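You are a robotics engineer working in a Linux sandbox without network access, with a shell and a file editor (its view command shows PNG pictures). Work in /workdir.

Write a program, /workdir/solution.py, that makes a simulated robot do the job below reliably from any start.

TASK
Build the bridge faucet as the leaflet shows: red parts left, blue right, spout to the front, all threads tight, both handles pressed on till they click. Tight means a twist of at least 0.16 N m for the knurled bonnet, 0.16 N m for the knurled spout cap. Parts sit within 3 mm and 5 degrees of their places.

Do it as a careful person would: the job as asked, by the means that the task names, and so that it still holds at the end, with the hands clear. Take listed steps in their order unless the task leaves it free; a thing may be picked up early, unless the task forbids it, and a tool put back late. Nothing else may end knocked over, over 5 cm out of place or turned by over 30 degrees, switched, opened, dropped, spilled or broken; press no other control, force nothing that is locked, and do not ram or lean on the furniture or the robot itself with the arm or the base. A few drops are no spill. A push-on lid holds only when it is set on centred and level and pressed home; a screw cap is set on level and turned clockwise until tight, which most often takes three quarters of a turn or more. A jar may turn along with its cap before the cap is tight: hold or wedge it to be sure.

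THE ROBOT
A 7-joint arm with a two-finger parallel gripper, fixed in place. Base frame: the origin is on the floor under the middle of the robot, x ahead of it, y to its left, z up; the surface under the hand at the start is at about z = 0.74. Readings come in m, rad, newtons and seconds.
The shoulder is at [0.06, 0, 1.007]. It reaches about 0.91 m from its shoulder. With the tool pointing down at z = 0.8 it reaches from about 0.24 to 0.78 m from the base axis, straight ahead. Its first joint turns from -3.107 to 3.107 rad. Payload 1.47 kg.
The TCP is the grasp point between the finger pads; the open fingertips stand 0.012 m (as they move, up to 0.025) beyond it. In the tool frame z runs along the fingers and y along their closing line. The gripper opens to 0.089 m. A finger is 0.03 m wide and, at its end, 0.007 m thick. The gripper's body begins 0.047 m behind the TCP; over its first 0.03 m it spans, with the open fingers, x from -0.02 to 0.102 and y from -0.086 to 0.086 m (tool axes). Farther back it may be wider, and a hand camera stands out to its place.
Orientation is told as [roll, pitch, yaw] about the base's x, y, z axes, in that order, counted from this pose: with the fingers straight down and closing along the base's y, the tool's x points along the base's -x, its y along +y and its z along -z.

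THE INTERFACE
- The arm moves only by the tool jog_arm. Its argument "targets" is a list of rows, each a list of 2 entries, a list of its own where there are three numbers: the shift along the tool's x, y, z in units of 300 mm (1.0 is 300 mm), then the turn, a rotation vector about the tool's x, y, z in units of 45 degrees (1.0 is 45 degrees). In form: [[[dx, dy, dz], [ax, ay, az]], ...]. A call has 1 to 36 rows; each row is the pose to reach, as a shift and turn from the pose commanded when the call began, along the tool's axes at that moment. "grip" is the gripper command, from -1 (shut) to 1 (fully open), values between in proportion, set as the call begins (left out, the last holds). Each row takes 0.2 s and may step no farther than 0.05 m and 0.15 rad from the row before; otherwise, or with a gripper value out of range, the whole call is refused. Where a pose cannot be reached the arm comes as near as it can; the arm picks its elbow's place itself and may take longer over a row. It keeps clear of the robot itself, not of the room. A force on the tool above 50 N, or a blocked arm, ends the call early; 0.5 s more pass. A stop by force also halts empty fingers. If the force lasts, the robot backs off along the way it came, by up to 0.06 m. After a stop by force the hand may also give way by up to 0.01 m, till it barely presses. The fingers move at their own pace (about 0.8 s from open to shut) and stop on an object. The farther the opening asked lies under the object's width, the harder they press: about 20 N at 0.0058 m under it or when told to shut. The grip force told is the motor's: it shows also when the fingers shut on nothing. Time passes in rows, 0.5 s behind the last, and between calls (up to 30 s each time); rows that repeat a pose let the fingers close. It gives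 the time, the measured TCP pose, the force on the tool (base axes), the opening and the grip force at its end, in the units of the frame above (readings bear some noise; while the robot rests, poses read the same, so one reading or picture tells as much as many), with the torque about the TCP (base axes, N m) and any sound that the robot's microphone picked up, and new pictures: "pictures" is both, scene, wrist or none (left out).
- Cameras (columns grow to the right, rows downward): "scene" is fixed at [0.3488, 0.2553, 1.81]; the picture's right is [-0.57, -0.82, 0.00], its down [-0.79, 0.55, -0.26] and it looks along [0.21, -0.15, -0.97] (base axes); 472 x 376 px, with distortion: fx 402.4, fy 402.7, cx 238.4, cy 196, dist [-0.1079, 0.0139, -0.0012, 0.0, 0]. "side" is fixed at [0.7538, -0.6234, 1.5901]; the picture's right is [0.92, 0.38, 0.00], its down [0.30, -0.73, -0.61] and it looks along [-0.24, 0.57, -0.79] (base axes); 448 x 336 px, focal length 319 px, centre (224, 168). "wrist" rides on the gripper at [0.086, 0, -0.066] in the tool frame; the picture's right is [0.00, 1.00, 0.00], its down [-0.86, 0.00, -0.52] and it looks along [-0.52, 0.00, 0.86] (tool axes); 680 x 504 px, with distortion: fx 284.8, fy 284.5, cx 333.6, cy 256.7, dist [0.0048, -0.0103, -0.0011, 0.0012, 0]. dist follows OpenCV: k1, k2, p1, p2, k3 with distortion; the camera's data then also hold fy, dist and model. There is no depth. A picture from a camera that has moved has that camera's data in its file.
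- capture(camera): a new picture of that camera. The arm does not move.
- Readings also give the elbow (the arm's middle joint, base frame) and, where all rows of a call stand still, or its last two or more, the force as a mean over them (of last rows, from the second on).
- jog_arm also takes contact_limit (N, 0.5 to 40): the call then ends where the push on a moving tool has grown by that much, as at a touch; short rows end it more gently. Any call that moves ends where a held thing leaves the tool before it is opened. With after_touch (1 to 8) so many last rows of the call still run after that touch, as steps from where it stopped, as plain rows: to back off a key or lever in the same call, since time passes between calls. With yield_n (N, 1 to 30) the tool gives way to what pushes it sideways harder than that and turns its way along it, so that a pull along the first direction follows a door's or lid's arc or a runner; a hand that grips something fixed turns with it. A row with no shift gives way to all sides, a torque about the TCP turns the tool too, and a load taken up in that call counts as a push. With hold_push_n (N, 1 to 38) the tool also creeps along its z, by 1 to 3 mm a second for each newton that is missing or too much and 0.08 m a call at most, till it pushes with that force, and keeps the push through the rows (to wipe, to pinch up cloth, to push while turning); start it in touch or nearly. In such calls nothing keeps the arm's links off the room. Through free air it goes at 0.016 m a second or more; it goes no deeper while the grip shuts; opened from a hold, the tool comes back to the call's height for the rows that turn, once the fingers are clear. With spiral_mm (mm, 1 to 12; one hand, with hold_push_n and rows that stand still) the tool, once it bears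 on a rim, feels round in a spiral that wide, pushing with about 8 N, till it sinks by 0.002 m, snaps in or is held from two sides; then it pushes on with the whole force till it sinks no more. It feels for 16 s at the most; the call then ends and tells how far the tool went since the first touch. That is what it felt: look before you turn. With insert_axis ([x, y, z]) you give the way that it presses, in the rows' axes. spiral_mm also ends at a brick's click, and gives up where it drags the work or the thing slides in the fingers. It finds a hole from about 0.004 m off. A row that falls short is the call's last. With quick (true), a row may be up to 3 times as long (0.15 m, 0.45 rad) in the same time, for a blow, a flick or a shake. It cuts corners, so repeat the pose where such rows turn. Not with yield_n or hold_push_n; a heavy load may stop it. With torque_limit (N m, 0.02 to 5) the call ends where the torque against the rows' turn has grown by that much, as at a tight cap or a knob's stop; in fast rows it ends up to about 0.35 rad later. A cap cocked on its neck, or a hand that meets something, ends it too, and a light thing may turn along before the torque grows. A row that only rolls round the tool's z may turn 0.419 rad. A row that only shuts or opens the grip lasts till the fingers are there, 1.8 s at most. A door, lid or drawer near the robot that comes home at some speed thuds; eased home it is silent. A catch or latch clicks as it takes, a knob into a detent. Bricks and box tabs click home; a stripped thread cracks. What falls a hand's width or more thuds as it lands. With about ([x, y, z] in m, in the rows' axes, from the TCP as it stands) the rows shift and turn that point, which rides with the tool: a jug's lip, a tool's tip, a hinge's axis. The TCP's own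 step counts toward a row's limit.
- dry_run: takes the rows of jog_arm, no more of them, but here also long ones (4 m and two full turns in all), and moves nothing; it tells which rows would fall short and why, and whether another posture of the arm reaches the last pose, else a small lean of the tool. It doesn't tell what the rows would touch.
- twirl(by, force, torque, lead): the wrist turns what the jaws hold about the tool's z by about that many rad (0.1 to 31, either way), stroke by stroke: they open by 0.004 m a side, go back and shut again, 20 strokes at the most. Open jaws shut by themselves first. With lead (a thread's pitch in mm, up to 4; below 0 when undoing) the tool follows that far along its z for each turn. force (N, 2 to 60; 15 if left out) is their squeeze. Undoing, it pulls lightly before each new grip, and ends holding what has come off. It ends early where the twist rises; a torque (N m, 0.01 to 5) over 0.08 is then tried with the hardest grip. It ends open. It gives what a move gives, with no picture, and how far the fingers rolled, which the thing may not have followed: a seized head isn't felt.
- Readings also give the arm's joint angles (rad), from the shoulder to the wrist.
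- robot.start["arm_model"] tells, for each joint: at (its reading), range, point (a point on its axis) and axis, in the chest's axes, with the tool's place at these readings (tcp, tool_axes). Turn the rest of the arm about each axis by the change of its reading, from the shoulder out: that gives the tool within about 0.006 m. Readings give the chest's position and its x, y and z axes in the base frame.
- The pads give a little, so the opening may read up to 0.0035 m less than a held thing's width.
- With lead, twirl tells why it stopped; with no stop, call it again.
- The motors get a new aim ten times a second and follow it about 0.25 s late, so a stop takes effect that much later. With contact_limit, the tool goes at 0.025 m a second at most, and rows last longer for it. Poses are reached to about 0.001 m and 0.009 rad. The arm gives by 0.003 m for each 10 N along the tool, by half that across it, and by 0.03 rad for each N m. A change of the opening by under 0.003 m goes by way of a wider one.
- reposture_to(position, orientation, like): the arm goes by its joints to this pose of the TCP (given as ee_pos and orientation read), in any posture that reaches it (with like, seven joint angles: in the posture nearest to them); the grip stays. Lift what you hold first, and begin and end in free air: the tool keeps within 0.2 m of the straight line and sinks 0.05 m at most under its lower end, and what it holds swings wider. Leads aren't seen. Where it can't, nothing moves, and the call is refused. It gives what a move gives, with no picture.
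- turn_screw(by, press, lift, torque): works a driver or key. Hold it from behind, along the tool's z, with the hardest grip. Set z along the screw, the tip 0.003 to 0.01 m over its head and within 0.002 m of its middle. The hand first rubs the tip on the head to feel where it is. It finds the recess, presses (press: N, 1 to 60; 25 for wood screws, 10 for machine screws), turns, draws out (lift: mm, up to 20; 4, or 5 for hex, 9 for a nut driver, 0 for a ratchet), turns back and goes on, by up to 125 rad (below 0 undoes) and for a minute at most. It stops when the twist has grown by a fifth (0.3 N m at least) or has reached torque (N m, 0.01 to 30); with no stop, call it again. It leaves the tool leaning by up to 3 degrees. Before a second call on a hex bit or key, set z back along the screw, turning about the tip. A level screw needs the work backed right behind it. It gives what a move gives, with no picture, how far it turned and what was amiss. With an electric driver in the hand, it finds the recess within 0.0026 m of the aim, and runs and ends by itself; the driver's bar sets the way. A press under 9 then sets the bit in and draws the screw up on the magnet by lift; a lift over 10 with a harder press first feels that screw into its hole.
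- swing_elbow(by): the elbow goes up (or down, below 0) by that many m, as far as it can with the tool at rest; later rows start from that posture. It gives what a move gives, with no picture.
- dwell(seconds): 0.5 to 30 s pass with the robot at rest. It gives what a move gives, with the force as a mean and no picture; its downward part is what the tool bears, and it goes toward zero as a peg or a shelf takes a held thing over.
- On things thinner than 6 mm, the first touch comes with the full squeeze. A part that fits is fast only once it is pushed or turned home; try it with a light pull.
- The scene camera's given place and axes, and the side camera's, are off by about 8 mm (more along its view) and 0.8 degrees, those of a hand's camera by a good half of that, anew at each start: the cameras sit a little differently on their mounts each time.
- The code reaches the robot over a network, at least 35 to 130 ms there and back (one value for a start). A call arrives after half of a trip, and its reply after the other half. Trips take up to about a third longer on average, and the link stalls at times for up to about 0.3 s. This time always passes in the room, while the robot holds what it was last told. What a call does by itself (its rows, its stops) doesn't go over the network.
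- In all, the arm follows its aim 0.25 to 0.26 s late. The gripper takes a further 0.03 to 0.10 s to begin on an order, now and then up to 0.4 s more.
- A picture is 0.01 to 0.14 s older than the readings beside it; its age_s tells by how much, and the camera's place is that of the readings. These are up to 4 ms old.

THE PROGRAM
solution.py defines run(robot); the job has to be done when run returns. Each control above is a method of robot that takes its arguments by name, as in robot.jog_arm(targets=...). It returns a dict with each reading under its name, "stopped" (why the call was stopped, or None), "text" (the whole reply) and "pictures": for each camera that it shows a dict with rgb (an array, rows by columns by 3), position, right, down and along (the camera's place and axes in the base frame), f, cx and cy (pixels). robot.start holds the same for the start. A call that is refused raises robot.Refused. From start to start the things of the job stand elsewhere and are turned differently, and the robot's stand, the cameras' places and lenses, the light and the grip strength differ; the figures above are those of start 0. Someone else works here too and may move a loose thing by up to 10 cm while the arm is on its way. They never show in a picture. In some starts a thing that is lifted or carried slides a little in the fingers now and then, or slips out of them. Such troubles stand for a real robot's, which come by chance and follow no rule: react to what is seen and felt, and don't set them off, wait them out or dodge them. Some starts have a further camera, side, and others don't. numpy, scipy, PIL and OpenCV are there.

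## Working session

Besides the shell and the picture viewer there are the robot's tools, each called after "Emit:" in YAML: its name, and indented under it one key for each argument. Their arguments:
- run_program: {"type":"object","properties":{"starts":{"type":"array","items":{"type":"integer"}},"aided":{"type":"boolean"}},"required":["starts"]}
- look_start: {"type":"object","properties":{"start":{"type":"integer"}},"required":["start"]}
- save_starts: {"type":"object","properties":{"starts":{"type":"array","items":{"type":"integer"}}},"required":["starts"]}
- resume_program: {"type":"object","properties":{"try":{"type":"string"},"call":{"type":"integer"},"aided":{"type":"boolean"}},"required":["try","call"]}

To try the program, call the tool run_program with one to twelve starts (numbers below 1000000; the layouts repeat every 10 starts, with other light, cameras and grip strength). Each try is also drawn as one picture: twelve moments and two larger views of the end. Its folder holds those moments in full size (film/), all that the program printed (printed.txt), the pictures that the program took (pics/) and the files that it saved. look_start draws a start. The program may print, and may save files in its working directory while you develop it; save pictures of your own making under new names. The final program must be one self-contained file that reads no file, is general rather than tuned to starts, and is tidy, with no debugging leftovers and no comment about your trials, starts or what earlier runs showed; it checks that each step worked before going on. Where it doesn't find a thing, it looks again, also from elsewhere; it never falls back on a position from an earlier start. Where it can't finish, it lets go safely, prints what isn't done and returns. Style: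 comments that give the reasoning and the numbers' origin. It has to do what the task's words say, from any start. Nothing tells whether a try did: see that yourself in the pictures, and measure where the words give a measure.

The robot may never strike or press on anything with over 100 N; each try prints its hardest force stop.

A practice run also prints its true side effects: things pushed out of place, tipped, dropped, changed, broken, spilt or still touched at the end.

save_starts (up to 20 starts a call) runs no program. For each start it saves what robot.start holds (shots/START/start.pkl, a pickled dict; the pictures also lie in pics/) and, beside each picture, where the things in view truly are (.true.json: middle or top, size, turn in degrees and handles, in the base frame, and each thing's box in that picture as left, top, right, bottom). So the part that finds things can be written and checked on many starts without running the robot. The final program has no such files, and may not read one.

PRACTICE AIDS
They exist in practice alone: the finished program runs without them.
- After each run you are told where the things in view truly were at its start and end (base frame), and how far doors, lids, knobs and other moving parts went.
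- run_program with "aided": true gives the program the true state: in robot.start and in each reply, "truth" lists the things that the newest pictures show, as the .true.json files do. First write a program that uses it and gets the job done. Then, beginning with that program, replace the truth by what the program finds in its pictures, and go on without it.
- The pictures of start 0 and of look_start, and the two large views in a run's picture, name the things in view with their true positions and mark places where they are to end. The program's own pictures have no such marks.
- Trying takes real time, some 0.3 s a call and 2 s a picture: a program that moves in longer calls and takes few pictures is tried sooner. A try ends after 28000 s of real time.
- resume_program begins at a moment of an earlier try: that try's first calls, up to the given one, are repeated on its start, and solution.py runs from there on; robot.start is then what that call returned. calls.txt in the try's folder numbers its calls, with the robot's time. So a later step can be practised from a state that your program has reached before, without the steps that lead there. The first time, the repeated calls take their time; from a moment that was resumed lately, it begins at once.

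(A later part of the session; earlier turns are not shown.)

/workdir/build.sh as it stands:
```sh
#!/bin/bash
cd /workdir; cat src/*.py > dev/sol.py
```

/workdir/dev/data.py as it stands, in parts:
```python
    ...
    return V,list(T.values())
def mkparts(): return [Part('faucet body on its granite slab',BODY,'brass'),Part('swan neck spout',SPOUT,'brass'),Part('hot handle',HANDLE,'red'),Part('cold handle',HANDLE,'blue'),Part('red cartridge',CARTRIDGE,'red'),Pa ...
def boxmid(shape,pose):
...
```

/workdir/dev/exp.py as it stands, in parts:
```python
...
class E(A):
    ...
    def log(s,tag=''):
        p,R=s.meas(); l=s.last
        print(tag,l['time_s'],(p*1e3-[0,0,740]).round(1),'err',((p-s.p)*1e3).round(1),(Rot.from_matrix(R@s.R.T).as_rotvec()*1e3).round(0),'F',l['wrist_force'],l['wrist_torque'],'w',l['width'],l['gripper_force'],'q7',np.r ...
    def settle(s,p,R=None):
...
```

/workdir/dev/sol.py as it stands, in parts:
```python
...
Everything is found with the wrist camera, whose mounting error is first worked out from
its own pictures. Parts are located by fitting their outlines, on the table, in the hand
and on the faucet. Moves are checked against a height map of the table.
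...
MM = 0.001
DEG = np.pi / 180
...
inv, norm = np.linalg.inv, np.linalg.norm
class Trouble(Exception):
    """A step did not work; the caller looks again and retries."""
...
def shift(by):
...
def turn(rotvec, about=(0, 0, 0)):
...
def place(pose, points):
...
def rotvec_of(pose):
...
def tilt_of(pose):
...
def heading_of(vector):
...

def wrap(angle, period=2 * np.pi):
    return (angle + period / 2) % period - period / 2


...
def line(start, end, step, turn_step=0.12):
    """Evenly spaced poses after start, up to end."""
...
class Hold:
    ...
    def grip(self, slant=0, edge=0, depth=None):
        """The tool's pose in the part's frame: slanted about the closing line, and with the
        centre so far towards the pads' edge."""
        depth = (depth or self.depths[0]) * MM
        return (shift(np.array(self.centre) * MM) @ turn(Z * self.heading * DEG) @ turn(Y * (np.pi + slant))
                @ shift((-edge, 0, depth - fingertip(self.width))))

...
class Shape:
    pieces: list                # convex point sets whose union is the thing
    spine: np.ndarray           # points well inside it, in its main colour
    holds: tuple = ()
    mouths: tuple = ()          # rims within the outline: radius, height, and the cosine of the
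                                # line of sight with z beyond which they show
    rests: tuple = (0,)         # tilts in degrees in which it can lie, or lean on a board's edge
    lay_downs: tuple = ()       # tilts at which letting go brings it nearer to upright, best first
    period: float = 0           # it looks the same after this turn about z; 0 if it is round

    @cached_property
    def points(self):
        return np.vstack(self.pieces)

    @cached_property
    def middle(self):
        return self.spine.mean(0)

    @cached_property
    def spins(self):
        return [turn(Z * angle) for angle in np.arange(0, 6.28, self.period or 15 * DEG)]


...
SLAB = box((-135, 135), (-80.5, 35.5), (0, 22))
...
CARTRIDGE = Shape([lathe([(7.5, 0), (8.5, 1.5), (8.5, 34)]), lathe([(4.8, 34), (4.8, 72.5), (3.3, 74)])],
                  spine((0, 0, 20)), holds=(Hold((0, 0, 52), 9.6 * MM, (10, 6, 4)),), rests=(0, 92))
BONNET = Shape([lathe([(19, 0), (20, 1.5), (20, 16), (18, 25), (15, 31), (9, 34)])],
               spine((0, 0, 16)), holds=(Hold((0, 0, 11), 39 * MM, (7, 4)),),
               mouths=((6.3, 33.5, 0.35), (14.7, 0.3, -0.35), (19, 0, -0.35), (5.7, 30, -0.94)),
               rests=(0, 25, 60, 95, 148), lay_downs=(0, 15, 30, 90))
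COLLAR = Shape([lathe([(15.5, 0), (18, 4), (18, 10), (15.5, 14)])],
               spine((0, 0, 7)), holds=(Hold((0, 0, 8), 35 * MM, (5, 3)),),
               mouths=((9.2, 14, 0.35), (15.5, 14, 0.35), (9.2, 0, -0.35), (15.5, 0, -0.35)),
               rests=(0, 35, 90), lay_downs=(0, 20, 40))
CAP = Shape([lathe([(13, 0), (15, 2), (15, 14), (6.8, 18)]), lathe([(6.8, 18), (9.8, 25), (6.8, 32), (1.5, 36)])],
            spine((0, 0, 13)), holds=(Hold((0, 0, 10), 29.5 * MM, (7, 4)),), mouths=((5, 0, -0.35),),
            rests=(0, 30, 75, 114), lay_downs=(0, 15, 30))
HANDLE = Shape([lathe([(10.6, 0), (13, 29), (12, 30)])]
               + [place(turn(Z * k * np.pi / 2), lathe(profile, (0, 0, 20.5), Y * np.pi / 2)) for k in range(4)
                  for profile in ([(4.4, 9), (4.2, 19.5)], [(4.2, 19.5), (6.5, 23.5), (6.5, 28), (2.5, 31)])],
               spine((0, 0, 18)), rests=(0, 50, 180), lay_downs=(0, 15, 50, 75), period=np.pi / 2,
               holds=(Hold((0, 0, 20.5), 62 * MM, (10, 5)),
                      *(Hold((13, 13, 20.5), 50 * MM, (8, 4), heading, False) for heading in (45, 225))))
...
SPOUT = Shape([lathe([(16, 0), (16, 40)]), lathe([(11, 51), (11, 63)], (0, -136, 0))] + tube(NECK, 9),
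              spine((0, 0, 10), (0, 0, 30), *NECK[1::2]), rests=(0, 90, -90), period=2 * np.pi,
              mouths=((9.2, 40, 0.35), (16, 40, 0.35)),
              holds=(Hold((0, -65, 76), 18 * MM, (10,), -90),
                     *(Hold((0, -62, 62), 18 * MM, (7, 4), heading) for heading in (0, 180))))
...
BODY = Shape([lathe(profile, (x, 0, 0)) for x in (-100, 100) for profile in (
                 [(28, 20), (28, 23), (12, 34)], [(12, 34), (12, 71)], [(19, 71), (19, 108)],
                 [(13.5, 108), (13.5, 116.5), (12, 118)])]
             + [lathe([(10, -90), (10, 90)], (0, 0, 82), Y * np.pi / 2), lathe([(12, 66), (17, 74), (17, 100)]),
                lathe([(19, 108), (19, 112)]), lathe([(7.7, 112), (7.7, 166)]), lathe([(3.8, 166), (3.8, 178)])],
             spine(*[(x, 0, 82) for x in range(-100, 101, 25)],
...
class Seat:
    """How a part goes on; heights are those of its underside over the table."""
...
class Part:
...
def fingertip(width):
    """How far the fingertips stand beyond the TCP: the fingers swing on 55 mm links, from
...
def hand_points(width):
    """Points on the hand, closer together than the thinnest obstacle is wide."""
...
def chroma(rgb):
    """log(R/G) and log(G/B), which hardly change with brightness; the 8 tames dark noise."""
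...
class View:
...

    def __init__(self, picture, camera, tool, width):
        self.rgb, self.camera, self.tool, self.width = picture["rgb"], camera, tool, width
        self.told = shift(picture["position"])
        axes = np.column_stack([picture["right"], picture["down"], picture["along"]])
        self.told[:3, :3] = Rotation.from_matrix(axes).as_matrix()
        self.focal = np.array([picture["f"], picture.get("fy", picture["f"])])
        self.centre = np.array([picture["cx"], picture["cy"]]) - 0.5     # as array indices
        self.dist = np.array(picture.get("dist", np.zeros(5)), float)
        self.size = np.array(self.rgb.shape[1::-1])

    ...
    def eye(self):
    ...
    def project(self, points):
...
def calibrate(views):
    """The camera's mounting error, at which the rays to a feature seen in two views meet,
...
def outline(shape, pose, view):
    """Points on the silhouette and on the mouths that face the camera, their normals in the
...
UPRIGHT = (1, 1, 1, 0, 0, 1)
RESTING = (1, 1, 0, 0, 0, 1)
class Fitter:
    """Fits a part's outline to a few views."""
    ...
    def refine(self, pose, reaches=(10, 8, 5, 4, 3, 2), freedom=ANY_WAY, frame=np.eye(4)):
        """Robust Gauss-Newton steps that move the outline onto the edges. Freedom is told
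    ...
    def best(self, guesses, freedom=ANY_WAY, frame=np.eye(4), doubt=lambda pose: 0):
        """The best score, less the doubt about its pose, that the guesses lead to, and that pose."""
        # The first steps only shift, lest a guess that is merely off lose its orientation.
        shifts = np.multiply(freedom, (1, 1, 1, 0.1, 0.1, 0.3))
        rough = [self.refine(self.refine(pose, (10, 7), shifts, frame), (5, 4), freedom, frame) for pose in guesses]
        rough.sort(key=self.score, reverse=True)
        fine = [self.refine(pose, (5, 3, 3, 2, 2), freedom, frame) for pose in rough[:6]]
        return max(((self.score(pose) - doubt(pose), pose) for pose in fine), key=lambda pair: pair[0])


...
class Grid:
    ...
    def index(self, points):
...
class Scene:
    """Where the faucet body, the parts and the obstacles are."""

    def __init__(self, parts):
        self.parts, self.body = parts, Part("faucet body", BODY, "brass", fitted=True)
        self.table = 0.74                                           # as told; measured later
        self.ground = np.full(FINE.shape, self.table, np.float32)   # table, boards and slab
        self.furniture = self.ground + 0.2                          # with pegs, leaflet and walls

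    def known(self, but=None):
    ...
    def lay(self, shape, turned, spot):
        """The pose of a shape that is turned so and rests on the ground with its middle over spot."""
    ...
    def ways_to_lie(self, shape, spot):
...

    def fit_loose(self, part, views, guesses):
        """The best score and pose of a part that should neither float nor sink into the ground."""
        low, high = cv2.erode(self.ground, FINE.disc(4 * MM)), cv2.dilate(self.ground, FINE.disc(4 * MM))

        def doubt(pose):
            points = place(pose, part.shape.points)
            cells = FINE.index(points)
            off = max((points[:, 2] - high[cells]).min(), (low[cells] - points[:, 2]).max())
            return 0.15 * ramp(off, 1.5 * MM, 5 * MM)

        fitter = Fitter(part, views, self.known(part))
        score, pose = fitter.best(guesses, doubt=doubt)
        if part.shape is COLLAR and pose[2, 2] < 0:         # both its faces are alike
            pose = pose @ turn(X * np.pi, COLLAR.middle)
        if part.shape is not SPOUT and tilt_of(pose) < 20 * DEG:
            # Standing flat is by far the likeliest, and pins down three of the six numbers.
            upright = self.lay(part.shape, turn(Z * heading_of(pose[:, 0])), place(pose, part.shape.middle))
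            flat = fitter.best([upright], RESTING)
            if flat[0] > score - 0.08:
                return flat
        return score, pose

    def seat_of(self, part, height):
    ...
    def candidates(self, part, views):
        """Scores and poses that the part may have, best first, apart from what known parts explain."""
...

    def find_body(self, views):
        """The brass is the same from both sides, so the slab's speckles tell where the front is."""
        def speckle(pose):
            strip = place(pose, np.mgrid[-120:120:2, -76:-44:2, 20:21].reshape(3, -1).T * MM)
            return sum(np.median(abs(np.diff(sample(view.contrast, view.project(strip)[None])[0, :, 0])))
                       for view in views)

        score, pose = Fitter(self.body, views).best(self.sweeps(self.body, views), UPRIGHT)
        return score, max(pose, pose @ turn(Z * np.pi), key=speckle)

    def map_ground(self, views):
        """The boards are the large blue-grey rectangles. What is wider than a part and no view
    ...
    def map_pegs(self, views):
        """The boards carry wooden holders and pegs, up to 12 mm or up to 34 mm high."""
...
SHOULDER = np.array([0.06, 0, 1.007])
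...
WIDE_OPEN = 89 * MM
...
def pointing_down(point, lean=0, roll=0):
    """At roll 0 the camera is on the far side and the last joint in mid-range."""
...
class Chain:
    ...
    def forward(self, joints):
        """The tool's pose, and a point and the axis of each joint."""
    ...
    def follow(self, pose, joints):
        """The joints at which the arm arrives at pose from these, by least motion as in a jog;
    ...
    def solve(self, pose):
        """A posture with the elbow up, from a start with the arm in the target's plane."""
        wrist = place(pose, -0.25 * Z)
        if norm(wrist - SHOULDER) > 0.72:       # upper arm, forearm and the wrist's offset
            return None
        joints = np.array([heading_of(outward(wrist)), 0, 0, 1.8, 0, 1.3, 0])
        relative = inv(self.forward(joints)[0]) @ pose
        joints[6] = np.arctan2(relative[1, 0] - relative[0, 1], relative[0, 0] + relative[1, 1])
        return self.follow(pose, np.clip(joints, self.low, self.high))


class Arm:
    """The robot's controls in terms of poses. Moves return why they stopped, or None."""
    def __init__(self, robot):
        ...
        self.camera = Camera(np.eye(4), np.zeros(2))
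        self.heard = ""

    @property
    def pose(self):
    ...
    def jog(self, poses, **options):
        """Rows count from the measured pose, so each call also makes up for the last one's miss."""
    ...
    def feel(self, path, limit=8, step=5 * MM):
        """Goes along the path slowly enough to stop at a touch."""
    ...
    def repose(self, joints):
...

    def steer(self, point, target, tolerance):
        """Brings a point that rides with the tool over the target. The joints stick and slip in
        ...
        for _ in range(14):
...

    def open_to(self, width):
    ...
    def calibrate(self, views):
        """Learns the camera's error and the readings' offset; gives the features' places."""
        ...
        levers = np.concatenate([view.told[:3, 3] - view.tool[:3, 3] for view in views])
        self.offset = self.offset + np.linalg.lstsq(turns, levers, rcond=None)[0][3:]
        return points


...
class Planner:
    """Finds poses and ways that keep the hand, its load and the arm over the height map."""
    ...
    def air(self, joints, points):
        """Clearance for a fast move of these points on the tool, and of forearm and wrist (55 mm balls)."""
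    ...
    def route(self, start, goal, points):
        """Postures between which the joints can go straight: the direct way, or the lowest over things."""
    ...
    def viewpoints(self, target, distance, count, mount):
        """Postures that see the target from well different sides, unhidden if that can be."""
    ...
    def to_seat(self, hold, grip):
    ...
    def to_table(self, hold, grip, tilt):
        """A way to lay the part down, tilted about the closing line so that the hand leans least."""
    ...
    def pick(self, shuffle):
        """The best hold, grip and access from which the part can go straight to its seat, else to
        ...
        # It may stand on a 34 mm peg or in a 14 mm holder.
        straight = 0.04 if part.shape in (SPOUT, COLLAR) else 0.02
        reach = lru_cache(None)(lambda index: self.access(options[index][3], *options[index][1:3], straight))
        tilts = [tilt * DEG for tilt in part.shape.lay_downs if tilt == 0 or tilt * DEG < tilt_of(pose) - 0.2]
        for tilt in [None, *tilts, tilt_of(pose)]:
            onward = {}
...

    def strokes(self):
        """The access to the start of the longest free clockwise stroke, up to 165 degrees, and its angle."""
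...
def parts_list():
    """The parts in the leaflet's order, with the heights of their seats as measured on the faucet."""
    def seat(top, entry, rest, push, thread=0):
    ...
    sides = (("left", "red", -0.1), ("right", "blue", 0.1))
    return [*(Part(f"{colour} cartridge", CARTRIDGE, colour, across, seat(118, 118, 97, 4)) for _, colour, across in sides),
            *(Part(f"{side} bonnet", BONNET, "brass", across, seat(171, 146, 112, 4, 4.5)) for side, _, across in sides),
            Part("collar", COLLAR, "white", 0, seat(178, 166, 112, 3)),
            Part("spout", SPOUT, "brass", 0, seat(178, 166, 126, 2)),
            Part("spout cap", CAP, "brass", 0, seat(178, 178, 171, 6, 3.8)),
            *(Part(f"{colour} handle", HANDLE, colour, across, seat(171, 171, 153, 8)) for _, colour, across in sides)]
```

```bash
cd /workdir; cat > src/6_task.py <<'E'


# ---------------------------------------------------------------- the job

HOME = pointing_down(np.array([0.33, 0, 1.15]))
# Bearing, distance and height from the base, and lean: six overlapping views of the table,
# from well above the tallest thing on it.
SURVEY = [pointing_down(np.array([SHOULDER[0] + far * np.cos(bearing), far * np.sin(bearing), height]), lean)
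          for bearing, far, height, lean in ((0, 0.42, 1.1, 0.5), (-0.65, 0.48, 1.08, 0.5), (-0.35, 0.66, 1.06, 0.35),
                                             (0, 0.66, 1.06, 0.35), (0.35, 0.66, 1.06, 0.35), (0.65, 0.48, 1.08, 0.5))]
MATCH = 0.6                     # a true outline scores 0.7 and more, a chance one about 0.35
TWIST = 0.22                    # N m: the 0.16 asked for, and three times the sensor's noise
# Where a part catches on a rim it is tried again in rings, spaced by about the fits' play.
PECKS = [radius * MM * np.array([np.sin(angle), -np.cos(angle), 0]) for radius, count in ((0, 2), (0.8, 5), (1.6, 8))
         for angle in 2.4 * np.arange(count)]


def parts_list():
    """The parts in the leaflet's order, with the heights of their seats as measured on the faucet."""
    def seat(top, entry, rest, push, thread=0):
        return Seat(top * MM, entry * MM, rest * MM, push, thread * MM)

    sides = (("left", "red", -0.1), ("right", "blue", 0.1))
    return [*(Part(f"{colour} cartridge", CARTRIDGE, colour, x, seat(118, 118, 97, 4)) for _, colour, x in sides),
            *(Part(f"{side} bonnet", BONNET, "brass", x, seat(171, 141, 112, 4, 4.5)) for side, _, x in sides),
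            Part("collar", COLLAR, "white", 0, seat(178, 166, 112, 3)),
            Part("spout", SPOUT, "brass", 0, seat(178, 166, 126, 2.5)),
            Part("spout cap", CAP, "brass", 0, seat(178, 178, 171, 6, 3.8)),
            *(Part(f"{colour} handle", HANDLE, colour, x, seat(171, 171, 153, 6)) for _, colour, x in sides)]


@dataclass
class Load:
    """What the fingers hold."""
    part: Part
    hold: Hold
    grip: np.ndarray            # the tool's pose in the part's frame


class Builder:
    def __init__(self, robot):
        self.arm, self.scene, self.load = Arm(robot), Scene(parts_list()), None

    # ---- moving

    def planner(self, but=None):
        return Planner(self.scene, self.arm.chain, but)

    def check(self, stopped):
        if self.load and self.arm.width < 4 * MM:
            raise Trouble("it slipped out of the fingers")
        if stopped:
            raise Trouble(f"a move ended early: {stopped}")

    def travel(self, joints):
        arm, load = self.arm, self.load
        points = hand_points(round(arm.width, 3))
        if load:
            points = np.vstack([points, place(inv(load.grip), load.part.shape.points)])
        for posture in self.planner(load and load.part).route(arm.joints, joints, points):
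            self.check(arm.carry(posture) if load else arm.repose(posture))

    def views_from(self, postures):
        views = []
        for joints in postures:
            self.travel(joints)
            views.append(self.arm.look())
        return views

    # ---- looking

    def survey(self):
        self.arm.open_to(WIDE_OPEN)
        return self.views_from(self.arm.chain.solve(pose) for pose in SURVEY)

    def close_views(self, point, distance=0.2, count=3):
        self.arm.open_to(WIDE_OPEN)
        return self.views_from(self.planner().viewpoints(point, distance, count, self.arm.mount))

    def learn_scene(self):
        arm, scene, body = self.arm, self.scene, self.scene.body
        views = self.survey()
        arm.camera.wood = np.median(chroma(views[0].rgb[:300]), (0, 1))     # mostly bare table
        arm.calibrate(views)
        close = self.close_views(place(scene.find_body(views)[1], BODY.middle), 0.3, 4)
        heights = arm.calibrate(views + close)[:, 2]
        scene.table = np.median(heights[abs(heights - scene.table) < 8 * MM])
        fitter = Fitter(body, close)
        score, pose = fitter.best([scene.find_body(views)[1]], UPRIGHT)
        if score < MATCH:
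            raise Trouble("the faucet body was not found")
        pose[2, 3] = scene.table
        body.pose = pose
        scene.map_ground(views)
        # Large and plain things first, so that what they explain can't mislead the rest.
        for part in sorted(scene.parts, key=lambda part: (SPOUT, HANDLE, CARTRIDGE, BONNET, CAP, COLLAR).index(part.shape)):
            part.pose = next((pose for score, pose in scene.candidates(part, views) if score > MATCH), None)
        scene.map_pegs(views)

    def confirm(self, part, pose):
        """Looks closely at a loose part where it should be. Gives the views if it isn't there."""
        spot = place(pose, part.shape.middle)
        part.pose = pose
        views = self.close_views(spot, 0.26 if part.shape is SPOUT else 0.2)
        guesses = [pose] if part.shape is SPOUT else [pose, *self.scene.ways_to_lie(part.shape, spot)]
        score, pose = self.scene.fit_loose(part, views, guesses)
        part.pose = pose if score > MATCH else None
        return views

    def locate(self, part):
        """Looks where the part was last seen, then round about, then all over the table."""
        nearby = self.confirm(part, part.pose) if part.pose is not None else []
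        for look in (lambda: nearby, self.survey):
            if part.pose is None and (views := look()):
                for score, pose in self.scene.candidates(part, views)[:3]:
                    if part.pose is None and score > MATCH / 2:
                        self.confirm(part, pose)
        if part.pose is None:
            raise Trouble("it is nowhere to be seen")

    def inspect(self, part):
        """Looks at a part on the faucet; gives how high over its rest it is."""
        scene, seat = self.scene, part.seat
        views = self.close_views(part.middle, 0.26 if part.shape is SPOUT else 0.2)
        guesses = [part.pose] + [scene.seat_of(part, height) for height in np.arange(seat.rest, seat.top + 5 * MM, 5 * MM)]
        score, part.pose = Fitter(part, views).best(guesses, (1, 1, 1, 0.3, 0.3, 1))
        off = (inv(scene.seat_of(part, seat.rest)) @ part.pose)[:3, 3]
        if score < MATCH or norm(off[:2]) > 15 * MM:
            part.fitted = False
            raise Trouble("it is not on the faucet")
        return off[2]

    def measure_grip(self):
        """Finds the load in the fingers: it can slide between the pads and pivot about their line."""
        arm, load = self.arm, self.load
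        view = arm.look()
        self.check(None)
        expected = arm.pose @ inv(load.grip)
        pinch = place(arm.pose, Z * (fingertip(arm.width) - 8 * MM))
        guesses = [shift(-Z * drop * MM) @ turn(arm.pose[:3, 1] * angle * DEG, pinch) @ expected
                   for drop in (0, 5, 11) for angle in (0, -10, 10)]
        score, pose = Fitter(load.part, [view], held=True).best(guesses, (1, 0.3, 1, 0.1, 1, 0.1), arm.pose)
        if score > MATCH:
            load.grip = inv(pose) @ arm.pose
        load.part.pose = arm.pose @ inv(load.grip)
        return load.part.pose[2, 3] - self.scene.table

    # ---- handling

    def fetch(self, part, shuffle):
        """Picks the part up; gives the tilt at which to lay it down first, if it must be."""
        arm = self.arm
        hold, grip, access, tilt = self.planner(part).pick(shuffle)
        top, plumb, pose = access.path
        arm.open_to(hold.opening)
        self.travel(access.joints)
        fitter = Fitter(part, [arm.look()], self.scene.known(part))
        if fitter.score(fitter.refine(part.pose, (3, 2, 2), RESTING)) < 0.4:
            raise Trouble("it is no longer there")
        self.check(arm.feel([plumb, shift(2 * MM * Z) @ pose]))
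        arm.steer(np.zeros(3), pose[:3, 3], 0.5 * MM)
        arm.open_to(0)
        if abs(arm.width - hold.width) > 4 * MM:
            raise Trouble("the fingers missed it")
        lying = pose @ inv(grip)
        self.load = Load(part, hold, inv(lying) @ arm.pose)
        if tilt_of(lying) < 5 * DEG:        # it sags on its peg, and would bind there
            upright = turn(np.cross(lying[:3, 2], Z), place(lying, 17 * MM * Z))
            pose, plumb = upright @ pose, plumb @ inv(pose) @ upright @ pose
        self.check(arm.feel([shift(MM * Z) @ pose, plumb, top], 12))
        return tilt

    def lay_down(self, tilt):
        arm, load = self.arm, self.load
        self.measure_grip()
        access = self.planner(load.part).to_table(load.hold, load.grip, tilt)
        if not access:
            raise Trouble("no place to lay it down")
        top, plumb, pose = access.path
        self.travel(access.joints)
        self.check(arm.feel([plumb]))
        arm.feel([shift(-3 * MM * Z) @ pose], 3, 2 * MM)
        self.let_go([plumb, top])

    def let_go(self, way_up):
        arm, load, self.load = self.arm, self.load, None
        load.part.pose = arm.pose @ inv(load.grip)
        arm.open_to(load.hold.opening)
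        self.check(arm.feel(way_up))

    def aim(self, height):
        """The tool's pose that has the load upright on its seat's axis, turned as little as can be."""
        part, grip = self.load.part, self.load.grip
        seat = self.scene.seat_of(part, height)
        spin = spin_of(inv(seat) @ self.arm.pose @ inv(grip))
        if part.shape.period:
            spin -= wrap(spin, part.shape.period)
        return seat @ turn(Z * spin) @ grip

    def put_on(self):
        arm, load = self.arm, self.load
        part, seat = load.part, load.part.seat
        self.measure_grip()
        access = self.planner(part).to_seat(load.hold, load.grip)
        if not access:
            raise Trouble("its seat can't be reached in this grip")
        self.travel(access.joints)
        self.measure_grip()
        self.check(arm.feel([self.aim(seat.top + 5 * MM)]))
        arm.heard = ""
        for peck in PECKS:
            peck = self.scene.body.pose[:3, :3] @ peck
            arm.feel([shift(peck) @ self.aim(seat.entry + 5 * MM)], seat.push, 2 * MM)
            self.measure_grip()
            arm.steer(inv(load.grip)[:3, 3], self.scene.seat_of(part, seat.entry + 2 * MM)[:3, 3] + peck, 0.3 * MM)
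            arm.feel([shift(peck) @ self.aim(seat.entry - 6 * MM)], seat.push, MM)
            height = self.measure_grip()
            if height < seat.entry - 3 * MM:
                break
        else:
            raise Trouble("it keeps catching on the rim")
        for _ in range(12):
            if height < seat.rest + MM:
                break
            arm.feel([self.aim(max(height - 15 * MM, seat.rest - 2 * MM))], seat.push, 2 * MM)
            height = self.measure_grip()
        part.fitted = True
        self.let_go(access.path[1::-1])

    def screw(self, part):
        arm, hold = self.arm, part.shape.holds[0]
        access, angle = self.planner(part).strokes()
        top, plumb, start = access.path
        axis = self.scene.seat_of(part, 0)[:3, 3]
        pitch = part.seat.thread / (6 * np.pi)      # per radian
        arm.open_to(hold.opening)
        self.travel(access.joints)
        self.check(arm.feel([plumb]))
        turned, tight = 0, False
        while not tight and turned < 10 * np.pi:
            pose = shift(Z * max(0, part.seat.thread - pitch * turned)) @ start
            self.check(arm.feel([pose]))
            arm.steer(np.zeros(3), pose[:3, 3], 0.6 * MM)
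            arm.open_to(0)
            if abs(arm.width - hold.width) > 4 * MM:
                raise Trouble("the fingers missed it")
            pose = arm.pose
            stopped = arm.jog([shift(-Z * 1.5 * pitch * a) @ turn(-Z * a, axis) @ pose
                               for a in np.linspace(0, angle, int(angle / 0.1) + 2)[1:]], torque_limit=TWIST)
            done = abs(spin_of(arm.pose @ inv(pose)))
            turned += done
            tight = bool(stopped)
            if tight:
                for _ in range(3):
                    arm.jog([arm.pose])
            arm.open_to(hold.opening)
            self.check(arm.jog([turn(-Z * a, axis) @ pose for a in np.linspace(done, 0, int(done / 0.13) + 2)[1:]]))
        self.check(arm.feel([plumb, top]))
        if not tight or self.inspect(part) > 2 * MM - part.seat.thread:
            raise Trouble("it did not screw down")

    def recover(self):
        arm, load = self.arm, self.load
        if load and arm.width < 4 * MM:
            self.load = None
            load.part.pose = self.scene.lay(load.part.shape, np.eye(4), arm.pose[:3, 3])
            load.part.fitted = False
        if not self.load:
            arm.open_to(arm.width + 12 * MM)
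        points = hand_points(round(arm.width, 3))
        rise = -self.planner().air(arm.joints, points)
        if rise > 0:
            arm.feel([shift(Z * (rise + 5 * MM)) @ arm.pose], 15)
        if self.load:
            self.lay_down(0)

    def install(self, part, attempt):
        random = np.random.default_rng(attempt)
        for _ in range(5):
            if not part.fitted:
                self.locate(part)
            elif self.inspect(part) < 2 * MM:
                break
            tilt = self.fetch(part, lambda: 0.3 * attempt * random.random())
            part.fitted = False
            if tilt is None:
                self.put_on()
            else:
                self.lay_down(tilt)
        else:
            raise Trouble("it does not get onto its seat")
        if part.seat.thread:
            self.screw(part)

    def build(self):
        self.learn_scene()
        for part in self.scene.parts:
            for attempt in range(6):
                try:
                    if attempt:
                        self.recover()
                    self.install(part, attempt)
                    break
                except Trouble as trouble:
                    print(f"{part.name}: {trouble}")
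            else:
                print("Not done:", part.name)
                return
        self.travel(self.arm.chain.solve(HOME))


def run(robot):
    Builder(robot).build()
E
python3 - <<'E'
import re
def sub(f,a,b):
    s=open(f).read(); assert a in s,(f,a); open(f,'w').write(s.replace(a,b))
sub('src/1_geometry.py','''def wrap(angle''','''def spin_of(pose):
    """The turn about z that is left when the tilt is taken out."""
    return np.arctan2(pose[1, 0] - pose[0, 1], pose[0, 0] + pose[1, 1])


def wrap(angle''')
sub('src/4_arm.py','''        relative = inv(self.forward(joints)[0]) @ pose
        joints[6] = np.arctan2(relative[1, 0] - relative[0, 1], relative[0, 0] + relative[1, 1])
''','''        joints[6] = spin_of(inv(self.forward(joints)[0]) @ pose)
''')
sub('src/4_arm.py','''    def steer(self''','''    def carry(self, joints):
        """The same way as repose, but at 0.1 m/s, so that a part that slips out isn't thrown."""
        poses, posture = [self.pose], self.joints
        for step in np.linspace(posture, joints, int(abs(joints - posture).max() / 0.01) + 2):
            pose = self.chain.forward(step)[0]
            if len(line(poses[-1], pose, 0.018, 0.1)) > 1 and posture is not None:
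                poses.append(pose)
                posture = self.chain.follow(pose, posture)
        if posture is None or abs(posture - joints).max() > 0.5:
            return self.repose(joints)
        return self.jog(poses[1:] + [pose])

    def steer(self''')
sub('src/4_arm.py','''        self.offset = self.offset + np.linalg.lstsq(turns, levers, rcond=None)[0][3:]
''','''        change = np.linalg.lstsq(turns, levers, rcond=None)[0][3:]
        self.offset += change
        for view in views:
            view.tool = shift(change) @ view.tool
        self.mount = inv(views[0].tool) @ views[0].eye
''')
sub('src/4_arm.py','''        self.heard = ""

''','''        self.mount = None               # the camera's pose in the tool frame
        self.heard = ""

''')
sub('src/5_planner.py','''        straight = 0.04 if part.shape in (SPOUT, COLLAR) else 0.02
''','''        straight = 0.04 if part.shape in (SPOUT, COLLAR) else 0.02
        if part.fitted:
            straight = max(0.02, self.scene.table + part.seat.top + 8 * MM - pose[2, 3])
''')
E
cat > dev/hooks.py <<'E'


# ================= dev hooks (not part of the final program)
import pickle as _pk, time as _time, traceback as _tb, os as _os
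np.set_printoptions(suppress=True, linewidth=250, precision=3)
_LOG = open('log.txt', 'w'); _S = SimpleNamespace(n=0, pic=0, truth=[], b=None, t0=_time.time(), ov=0)
def _log(*a): print(*a, file=_LOG, flush=True)
def _mm(v): return (np.asarray(v) * 1e3).round(1)
_TN = {'red cartridge': 'red cartridge', 'blue cartridge': 'blue cartridge', 'left bonnet': 'knurled bonnet', 'right bonnet': 'knurled bonnet', 'collar': 'porcelain collar', 'spout': 'swan neck spout', 'spout cap': 'knurled spout cap', 'red handle': 'hot handle', 'blue handle': 'cold handle', 'faucet body': 'faucet body on its granite slab'}
def _err(part, pose):
    P = np.vstack([part.shape.points, SLAB]) if part.shape is BODY else part.shape.points
    c = place(pose, (P.min(0) + P.max(0)) / 2); T = [t for t in _S.truth if t['name'] == _TN[part.name]]
    o = f'at {_mm(pose[:3,3]-[0,0,.74])} tilt {tilt_of(pose)/DEG:.1f}'
    if not T: return o
    t = min(T, key=lambda t: norm(c - t['centre']))
    return o + f" TRUTH d{_mm(c-t['centre'])} tilt {t['tilt']}" + (f" dyaw {wrap(heading_of(pose[:,0])-t['yaw']*DEG,part.shape.period)/DEG:.1f}" if part.shape.period else '')
def _draw(v, shape, pose, size=260):
    P, n, o = outline(shape, pose, v)
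    if len(P) < 3: return np.zeros((size, size, 3), np.uint8)
    u = v.project(P); c = (u.min(0) + u.max(0)) / 2; k = size / (np.ptp(u, axis=0).max() * 1.5 + 10)
    M = np.array([[k, 0, size / 2 - k * c[0]], [0, k, size / 2 - k * c[1]]]); im = cv2.warpAffine(v.rgb, M, (size, size), flags=cv2.INTER_CUBIC)
    for q in u * k + M[:, 2]: cv2.circle(im, tuple((q * 16).astype(int).tolist()), 12, (0, 255, 0), -1, cv2.LINE_AA, 4)
    return im
def _wrap(cls, name):
    def deco(f):
        old = getattr(cls, name); setattr(cls, name, lambda self, *a, **k: f(old, self, *a, **k))
    return deco
@_wrap(Arm, 'call')
def _(old, s, control, **k):
    r = old(s, control, **k); l = s.reading; _S.n += 1
    if l.get('pictures') and 'truth' in l: _S.truth = l['truth']
    _log(f"    #{_S.n} {l['time_s']} {control[:4]}{len(k.get('targets',''))}", {a: (round(b, 2) if isinstance(b, float) else b) for a, b in k.items() if a not in ('targets', 'position', 'orientation', 'like')} or '', _mm(s.pose[:3, 3] - [0, 0, .74]), 'F', l.get('mean force', l['wrist_force']), l['wrist_torque'], 'w', l['width'], l['gripper_force'], 'q357', s.joints[2::2].round(2), ('STOP ' + r[:60]) if r else '', ('HEARD ' + str(l['heard'])) if l.get('heard') else '')
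    return r
@_wrap(Arm, 'look')
def _(old, s):
    v = old(s); _S.pic += 1; v.n = _S.pic; _os.makedirs('v', exist_ok=True)
    p = dict(s.reading['pictures']['wrist']); p['rgb'] = cv2.imencode('.png', p['rgb'])[1]
    _pk.dump((p, v.camera.error, v.camera.wood, v.tool, v.width, _S.truth), open(f'v/{v.n}.pkl', 'wb')); return v
@_wrap(Arm, 'steer')
def _(old, s, point, target, *a, **k):
    n = _S.n; r = old(s, point, target, *a, **k); _log('  steer', _S.n - n, _mm(place(s.pose, point) - target)); return r
def _overlay(part, views, pose, tag):
    _os.makedirs('ov', exist_ok=True)
    if views: cv2.imwrite(f'ov/{_S.pic:03d}_{tag}.jpg', np.hstack([_draw(v, part.shape, pose) for v in views[:4]])[..., ::-1])
@_wrap(Fitter, '__init__')
def _(old, s, part, *a, **k): old(s, part, *a, **k); s.part = part
@_wrap(Fitter, 'best')
def _(old, s, guesses, *a, **k):
    guesses = list(guesses); sc, pose = old(s, guesses, *a, **k)
    if not s.loose:
        extra = ''
        if s.held:
            R = s.views[0].tool[:3, :3]; extra = f' moved(tool) {_mm((pose[:3,3]-guesses[0][:3,3])@R)} {(rotvec_of(pose@inv(guesses[0]))@R/DEG).round(1)}'
        b = _S.b.scene
        if b.body.pose is not None and s.part.seat:
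            rel = inv(b.seat_of(s.part, 0)) @ pose
            if norm(rel[:2, 3]) < .03: extra += f' seat {_mm(rel[:3,3])}' + (f' spin {wrap(spin_of(rel),s.shape.period)/DEG:.1f}' if s.shape.period else '')
        _log(f"  {'held' if s.held else 'fixed'} {s.part.name} v{[v.n for v in s.views]} {sc:.2f}", _err(s.part, pose) + extra); _overlay(s.part, s.views, pose, 'held' if s.held else 'fixed')
        _pk.dump((s.part.name, s.held, [v.n for v in s.views], guesses, pose, b.body.pose), open('fits.pkl', 'ab'))
    return sc, pose
@_wrap(Scene, 'fit_loose')
def _(old, s, part, views, guesses):
    sc, pose = old(s, part, views, guesses); _log(f'  loose {part.name} v{[v.n for v in views]} {sc:.2f}', _err(part, pose))
    if _S.pic > 10: _overlay(part, views, pose, 'loose')
    return sc, pose
@_wrap(Planner, 'pick')
def _(old, s, *a):
    hold, grip, acc, tilt = r = old(s, *a)
    _log(f'  pick hold {s.part.shape.holds.index(hold)} slant {tilt_of(-grip)/DEG:.0f} grip {_mm(grip[:3,3])} tooltilt {tilt_of(-acc.path[-1])/DEG:.0f} then', tilt if tilt is None else round(tilt / DEG)); return r
def _trace(name):
    @_wrap(Builder, name)
    def _(old, s, *a, **k):
        _S.b = s; _log(f'{name.upper()} #{_S.n} real {_time.time()-_S.t0:.0f}', *[x.name for x in a if isinstance(x, Part)])
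        if name in ('install', 'recover'):
            _os.makedirs('state', exist_ok=True); sc = s.scene
            _pk.dump(dict(arm={k: getattr(s.arm, k) for k in ('offset', 'mount')}, cam=(s.arm.camera.error, s.arm.camera.wood), table=sc.table, maps=[cv2.imencode('.png', (m * 20000).clip(0, 65535).round().astype(np.uint16))[1] for m in (sc.ground, sc.furniture)], parts=[{k: v for k, v in vars(p).items() if k not in ('shape', 'seat')} for p in [sc.body] + sc.parts]), open(f'state/{_S.n}.pkl', 'wb'))
        try: return old(s, *a, **k)
        except Trouble as t:
            if not hasattr(t, 'told'): t.told = 1; _log('TROUBLE', t)
            raise
        except Exception: _log('CRASH', _tb.format_exc()); raise
for _n in ('learn_scene', 'install', 'locate', 'inspect', 'fetch', 'lay_down', 'put_on', 'screw', 'recover', 'press', 'swivel', 'survey', 'find_body'):
    if hasattr(Builder, _n): _trace(_n)
E
cat > mk.sh <<'E'
#!/bin/bash
# dev build: solution.py = src + hooks (+ optional extra file)
cd /workdir; ./build.sh; cat dev/sol.py dev/hooks.py $1 > solution.py; python3 -m py_compile solution.py
E
chmod +x mk.sh; ./mk.sh
```

```text
(no output)
```

Emit:
run_program:
  starts: [1,6]
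  aided: true

```text
start 1: the program ran to its end; ended at 170 s after 107 calls; force stops 0; side effects: faucet hot cartridge is still touched; picture: runs/015_start1/film.png
truly, at the start (base frame, m): faucet body on its granite slab middle [0.483, -0.075, 0.829], turned -3.0 degrees; red cartridge middle [0.707, -0.282, 0.791], turned -99.0 degrees; blue cartridge middle [0.725, 0.229, 0.791], turned -87.0 degrees; porcelain collar middle [0.636, 0.29, 0.761], turned -26.0 degrees; swan neck spout middle [0.516, -0.303, 0.815], turned -9.0 degrees; knurled bonnet middle [0.546, 0.421, 0.763], turned 129.0 degrees; hot handle middle [0.662, 0.17, 0.769], turned -100.0 degrees; knurled bonnet middle [0.656, -0.289, 0.771], turned -78.0 degrees; cold handle middle [0.61, -0.382, 0.769], turned -99.0 degrees; knurled spout cap middle [0.516, 0.124, 0.758], turned -88.0 degrees; collar board middle [0.612, 0.283, 0.753], turned -87.0 degrees
truly, at the end (base frame, m): faucet body on its granite slab middle [0.483, -0.075, 0.829], turned -3.0 degrees; red cartridge middle [0.195, -0.002, 0.748], turned 74.0 degrees; blue cartridge middle [0.725, 0.229, 0.791], turned -87.0 degrees; porcelain collar middle [0.636, 0.29, 0.761], turned -26.0 degrees; swan neck spout middle [0.516, -0.303, 0.815], turned -9.0 degrees; knurled bonnet middle [0.546, 0.421, 0.763], turned 129.0 degrees; hot handle middle [0.662, 0.17, 0.769], turned -100.0 degrees; knurled bonnet middle [0.656, -0.289, 0.771], turned -78.0 degrees; cold handle middle [0.61, -0.382, 0.769], turned -99.0 degrees; knurled spout cap middle [0.516, 0.124, 0.758], turned -88.0 degrees; spout board middle [0.589, -0.323, 0.764], turned -99.0 degrees
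red cartridge: it is not on the faucet
red cartridge: reposture_to was refused: it found no way there; nothing moved
red cartridge: reposture_to was refused: it found no way there; nothing moved
red cartridge: reposture_to was refused: it found no way there; nothing moved
red cartridge: reposture_to was refused: it found no way there; nothing moved
red cartridge: reposture_to was refused: it found no way there; nothing moved
Not done: red cartridge

start 6: the program ran to its end; ended at 258 s after 149 calls; force stops 0; side effects: none; picture: runs/015_start6/film.png
truly, at the start (base frame, m): faucet body on its granite slab middle [0.48, -0.012, 0.829], turned -105.0 degrees; red cartridge middle [0.739, -0.254, 0.791], turned -87.0 degrees; blue cartridge middle [0.712, 0.265, 0.791], turned -94.0 degrees; porcelain collar middle [0.698, 0.186, 0.747], turned 26.0 degrees; swan neck spout middle [0.557, -0.317, 0.815], turned 3.0 degrees; knurled bonnet middle [0.545, 0.438, 0.771], turned -129.0 degrees; hot handle middle [0.71, 0.387, 0.769], turned -66.0 degrees; knurled bonnet middle [0.67, -0.047, 0.757], turned -152.0 degrees; cold handle middle [0.657, -0.359, 0.769], turned 79.0 degrees; knurled spout cap middle [0.497, 0.247, 0.772], turned -118.0 degrees; collar board middle [0.606, 0.332, 0.753], turned -94.0 degrees
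truly, at the end (base frame, m): faucet body on its granite slab middle [0.48, -0.012, 0.829], turned -105.0 degrees; red cartridge middle [0.543, 0.084, 0.886], turned -57.0 degrees; blue cartridge middle [0.712, 0.265, 0.791], turned -94.0 degrees; porcelain collar middle [0.698, 0.186, 0.747], turned 26.0 degrees; swan neck spout middle [0.589, -0.315, 0.814], turned 55.0 degrees; knurled bonnet middle [0.545, 0.438, 0.771], turned -129.0 degrees; hot handle middle [0.71, 0.387, 0.769], turned -66.0 degrees; knurled bonnet middle [0.67, -0.047, 0.757], turned -152.0 degrees; cold handle middle [0.649, -0.372, 0.769], turned 85.0 degrees; knurled spout cap middle [0.497, 0.247, 0.772], turned -118.0 degrees
red cartridge: it is not on the faucet
red cartridge: it is nowhere to be seen
red cartridge: it is nowhere to be seen
red cartridge: no free way for the arm
red cartridge: no free way for the arm
red cartridge: no free way for the arm
Not done: red cartridge
```

```bash
cd /workdir; grep -v '^    #' runs/015_start1/log.txt | cut -c1-220 | head -90
```

```text
LEARN_SCENE #0 real 0
SURVEY #0 real 0
  fixed faucet body v[1, 2, 3, 4, 5, 6] 0.90 at [487.1 -52.4   3.8] tilt 0.0 TRUTH d[2.8 0.1 3.8] tilt 0 dyaw -0.2
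  fixed faucet body v[1, 2, 3, 4, 5, 6] 0.90 at [485.5 -52.    0.9] tilt 0.0 TRUTH d[ 3.8 45.4  0.9] tilt 0 dyaw 179.7
  fixed faucet body v[7, 8, 9, 10] 0.89 at [485.6 -52.4  -1.2] tilt 0.0 TRUTH d[ 1.5  0.1 -1.2] tilt 0 dyaw -0.0
  loose spout v[1, 2, 3, 4, 5, 6] 1.07 at [ 528.8 -235.7   14.4] tilt 1.8 TRUTH d[1.4 1.  0.1] tilt 2 dyaw -0.1
  loose red handle v[5, 4, 6] 0.97 at [662.7 170.8  14.2] tilt 0.0 TRUTH d[0.7 0.8 0.2] tilt 0 dyaw 0.5
  loose red handle v[3, 2, 4] -0.01 at [ 706.  -282.8   38.5] tilt 163.8 TRUTH d[  41.8 -456.4   -4.9] tilt 0 dyaw 41.3
  loose red handle v[2] 0.16 at [ 331.8 -853.8   16.4] tilt 54.6 TRUTH d[ -342.4 -1023.2    -3.9] tilt 0 dyaw -22.2
  loose blue handle v[3, 2, 4] 0.99 at [ 611.  -380.5   14.2] tilt 0.0 TRUTH d[1.  1.5 0.2] tilt 0 dyaw -0.4
  loose blue handle v[5, 4, 6] 0.09 at [734.8 208.   26.5] tilt 57.8 TRUTH d[118.  600.7   5.5] tilt 0 dyaw 13.9
  loose red cartridge v[3, 2, 4] 0.96 at [ 708.7 -280.3   14.2] tilt 0.0 TRUTH d[1.7 1.7 0.2] tilt 0
  loose red cartridge v[2] 0.38 at [ 306.6 -831.7   10.7] tilt 86.9 TRUTH d[-381.  -581.1  -38.3] tilt 0
  loose blue cartridge v[5, 4, 6] 0.91 at [725.5 230.7  14.2] tilt 0.0 TRUTH d[0.5 1.7 0.2] tilt 0
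  loose left bonnet v[6, 5, 1] 0.94 at [547.7 416.4   4.6] tilt 25.8 TRUTH d[ 0.5  2.7 -3.1] tilt 23
  loose left bonnet v[3, 2, 4] 1.17 at [ 658.  -288.2   14.2] tilt 0.0 TRUTH d[2.  0.8 0.2] tilt 0
  loose left bonnet v[1, 6, 5] 0.20 at [507.2 115.2  -5.3] tilt 23.5 TRUTH d[ -32.7 -302.7  -12.8] tilt 23
  loose right bonnet v[6, 5, 1] 0.94 at [547.7 416.4   4.6] tilt 25.8 TRUTH d[ 0.5  2.7 -3.1] tilt 23
  loose right bonnet v[1, 6, 5] 0.20 at [507.2 115.2  -5.3] tilt 23.5 TRUTH d[ -32.7 -302.7  -12.8] tilt 23
  loose spout cap v[1, 6, 5] 0.82 at [516.2 124.    0.2] tilt 0.0 TRUTH d[ 0.2 -0.   0.2] tilt 0
  loose collar v[5, 6, 4] 1.16 at [637.3 291.7  14.2] tilt 0.0 TRUTH d[1.3 1.7 0.2] tilt 0
  loose collar v[1, 3, 4] 0.44 at [ 503.5 -113.2   36.7] tilt 87.2 TRUTH d[-126.8 -399.3   16.1] tilt 0
  loose collar v[3, 4, 1] 0.31 at [ 581.4 -107.7   39.4] tilt 85.5 TRUTH d[ -59.7 -393.    19. ] tilt 0
  loose collar v[1, 4, 3] 0.78 at [446.9 -31.9  39.1] tilt 77.9 TRUTH d[-188.9 -315.    19.6] tilt 0
  loose collar v[1, 4, 3] 0.40 at [525.6 -41.7  41.2] tilt 89.3 TRUTH d[-105.7 -326.6   20.2] tilt 0
INSTALL #22 real 55 red cartridge
LOCATE #22 real 55 red cartridge
  loose red cartridge v[11, 12, 13] 0.96 at [ 708.2 -280.4   14.2] tilt 0.0 TRUTH d[1.2 1.6 0.2] tilt 0
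FETCH #29 real 78 red cartridge
  pick hold 0 slant 0 grip [-0.   0.  66.8] tooltilt 0 then None
  steer 5 [-0.5  0.3  0.3]
PUT_ON #41 real 97
  held red cartridge v[15] 0.83 at [ 700.9 -278.2   56.6] tilt 4.7 TRUTH d[ -4.2   2.8 -14.5] tilt 0 moved(tool) [-8.5  0.7 14.9] [-0.3 -4.8 -0. ]
  held red cartridge v[16] 0.86 at [384.1 -44.9 136.3] tilt 11.5 TRUTH d[  2.5   1.1 -18.4] tilt 5 moved(tool) [-2.5 -0.1  2.5] [ -0.6 -11.7  -0.2] seat [ -1.8   2.2 136.1]
  held red cartridge v[17] 0.82 at [385.3 -47.7 121.1] tilt 0.8 TRUTH d[  4.7   1.3 -18.9] tilt 16 moved(tool) [-0.4  0.2  1.1] [0.3 1.1 0. ] seat [ -0.5  -0.6 120.9]
  steer 13 [-0.5  0.1  0.7]
  held red cartridge v[18] 0.84 at [386.8 -47.  113.5] tilt 2.0 TRUTH d[  3.5   0.7 -17.5] tilt 16 moved(tool) [ 0.5 -0.2 -1.6] [0.2 1.8 0.1] seat [  1.    0.2 113.3]
  held red cartridge v[19] 0.85 at [386.2 -46.8 100.7] tilt 0.9 TRUTH d[  2.6   1.  -17.3] tilt 14 moved(tool) [ 0.5 -0.1 -0.2] [0.1 0.9 0. ] seat [  0.4   0.3 100.4]
  held red cartridge v[20] 0.89 at [384.9 -47.   98.3] tilt 0.2 TRUTH d[  2.    1.1 -19.7] tilt 13 moved(tool) [-1.3  0.2  2.1] [-0.2 -0.6 -0. ] seat [-0.9  0.1 98.1]
  held red cartridge v[21] 0.83 at [385.4 -46.8 100.2] tilt 0.4 TRUTH d[  2.7   1.1 -17.8] tilt 13 moved(tool) [ 1.1 -0.3 -1.7] [ 0.3 -0.1  0.1] seat [ -0.4   0.4 100. ]
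  held red cartridge v[22] 0.84 at [385.9 -47.9 100.7] tilt 1.2 TRUTH d[  2.2   1.3 -17.3] tilt 13 moved(tool) [ 0.1  0.2 -0.4] [-0.2  1.4  0. ] seat [  0.2  -0.8 100.5]
  held red cartridge v[23] 0.87 at [384.4 -46.3  99.1] tilt 0.7 TRUTH d[  2.    1.6 -19. ] tilt 13 moved(tool) [-0.7 -0.2  1.3] [ 0.  -0.1  0.1] seat [-1.4  0.7 98.8]
  held red cartridge v[24] 0.85 at [383.5 -47.1  98.9] tilt 1.7 TRUTH d[  0.4   1.1 -19.1] tilt 12 moved(tool) [ 0.2  0.1 -0. ] [-0.1  1.8  0. ] seat [-2.3 -0.1 98.7]
  held red cartridge v[25] 0.86 at [382.3 -48.   97.3] tilt 4.6 TRUTH d[ -1.6   1.3 -20.8] tilt 12 moved(tool) [-0.4  0.   1.9] [0.  3.5 0.1] seat [-3.4 -1.  97.1]
INSPECT #78 real 162 red cartridge
  fixed red cartridge v[26, 27, 28] 0.45 at [387.7 -48.7  86.3] tilt 5.0 TRUTH d[190.4 -44.4 115.1] tilt 90 seat [ 2.  -1.5 86. ]
TROUBLE it is not on the faucet
RECOVER #85 real 180
INSTALL #86 real 181 red cartridge
LOCATE #86 real 181 red cartridge
  loose red cartridge v[29, 30, 31] 0.02 at [381.7 -28.1  31.7] tilt 88.6 TRUTH d[201.9 -59.8  24.6] tilt 90
  loose red cartridge v[31, 29, 30] 0.95 at [159.3   9.2   8.9] tilt 90.6 TRUTH d[-0.1  1.2  0.5] tilt 90
  loose red cartridge v[31] 0.65 at [1069.9   43.1    7.8] tilt 98.3 TRUTH d[838.5  41.   -5.6] tilt 90
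TROUBLE reposture_to was refused: it found no way there; nothing moved
RECOVER #94 real 204
INSTALL #95 real 205 red cartridge
LOCATE #95 real 205 red cartridge
TROUBLE reposture_to was refused: it found no way there; nothing moved
RECOVER #96 real 207
INSTALL #97 real 208 red cartridge
LOCATE #97 real 208 red cartridge
TROUBLE reposture_to was refused: it found no way there; nothing moved
RECOVER #98 real 210
INSTALL #99 real 211 red cartridge
LOCATE #99 real 211 red cartridge
TROUBLE reposture_to was refused: it found no way there; nothing moved
RECOVER #100 real 214
INSTALL #101 real 215 red cartridge
LOCATE #101 real 215 red cartridge
TROUBLE reposture_to was refused: it found no way there; nothing moved
```

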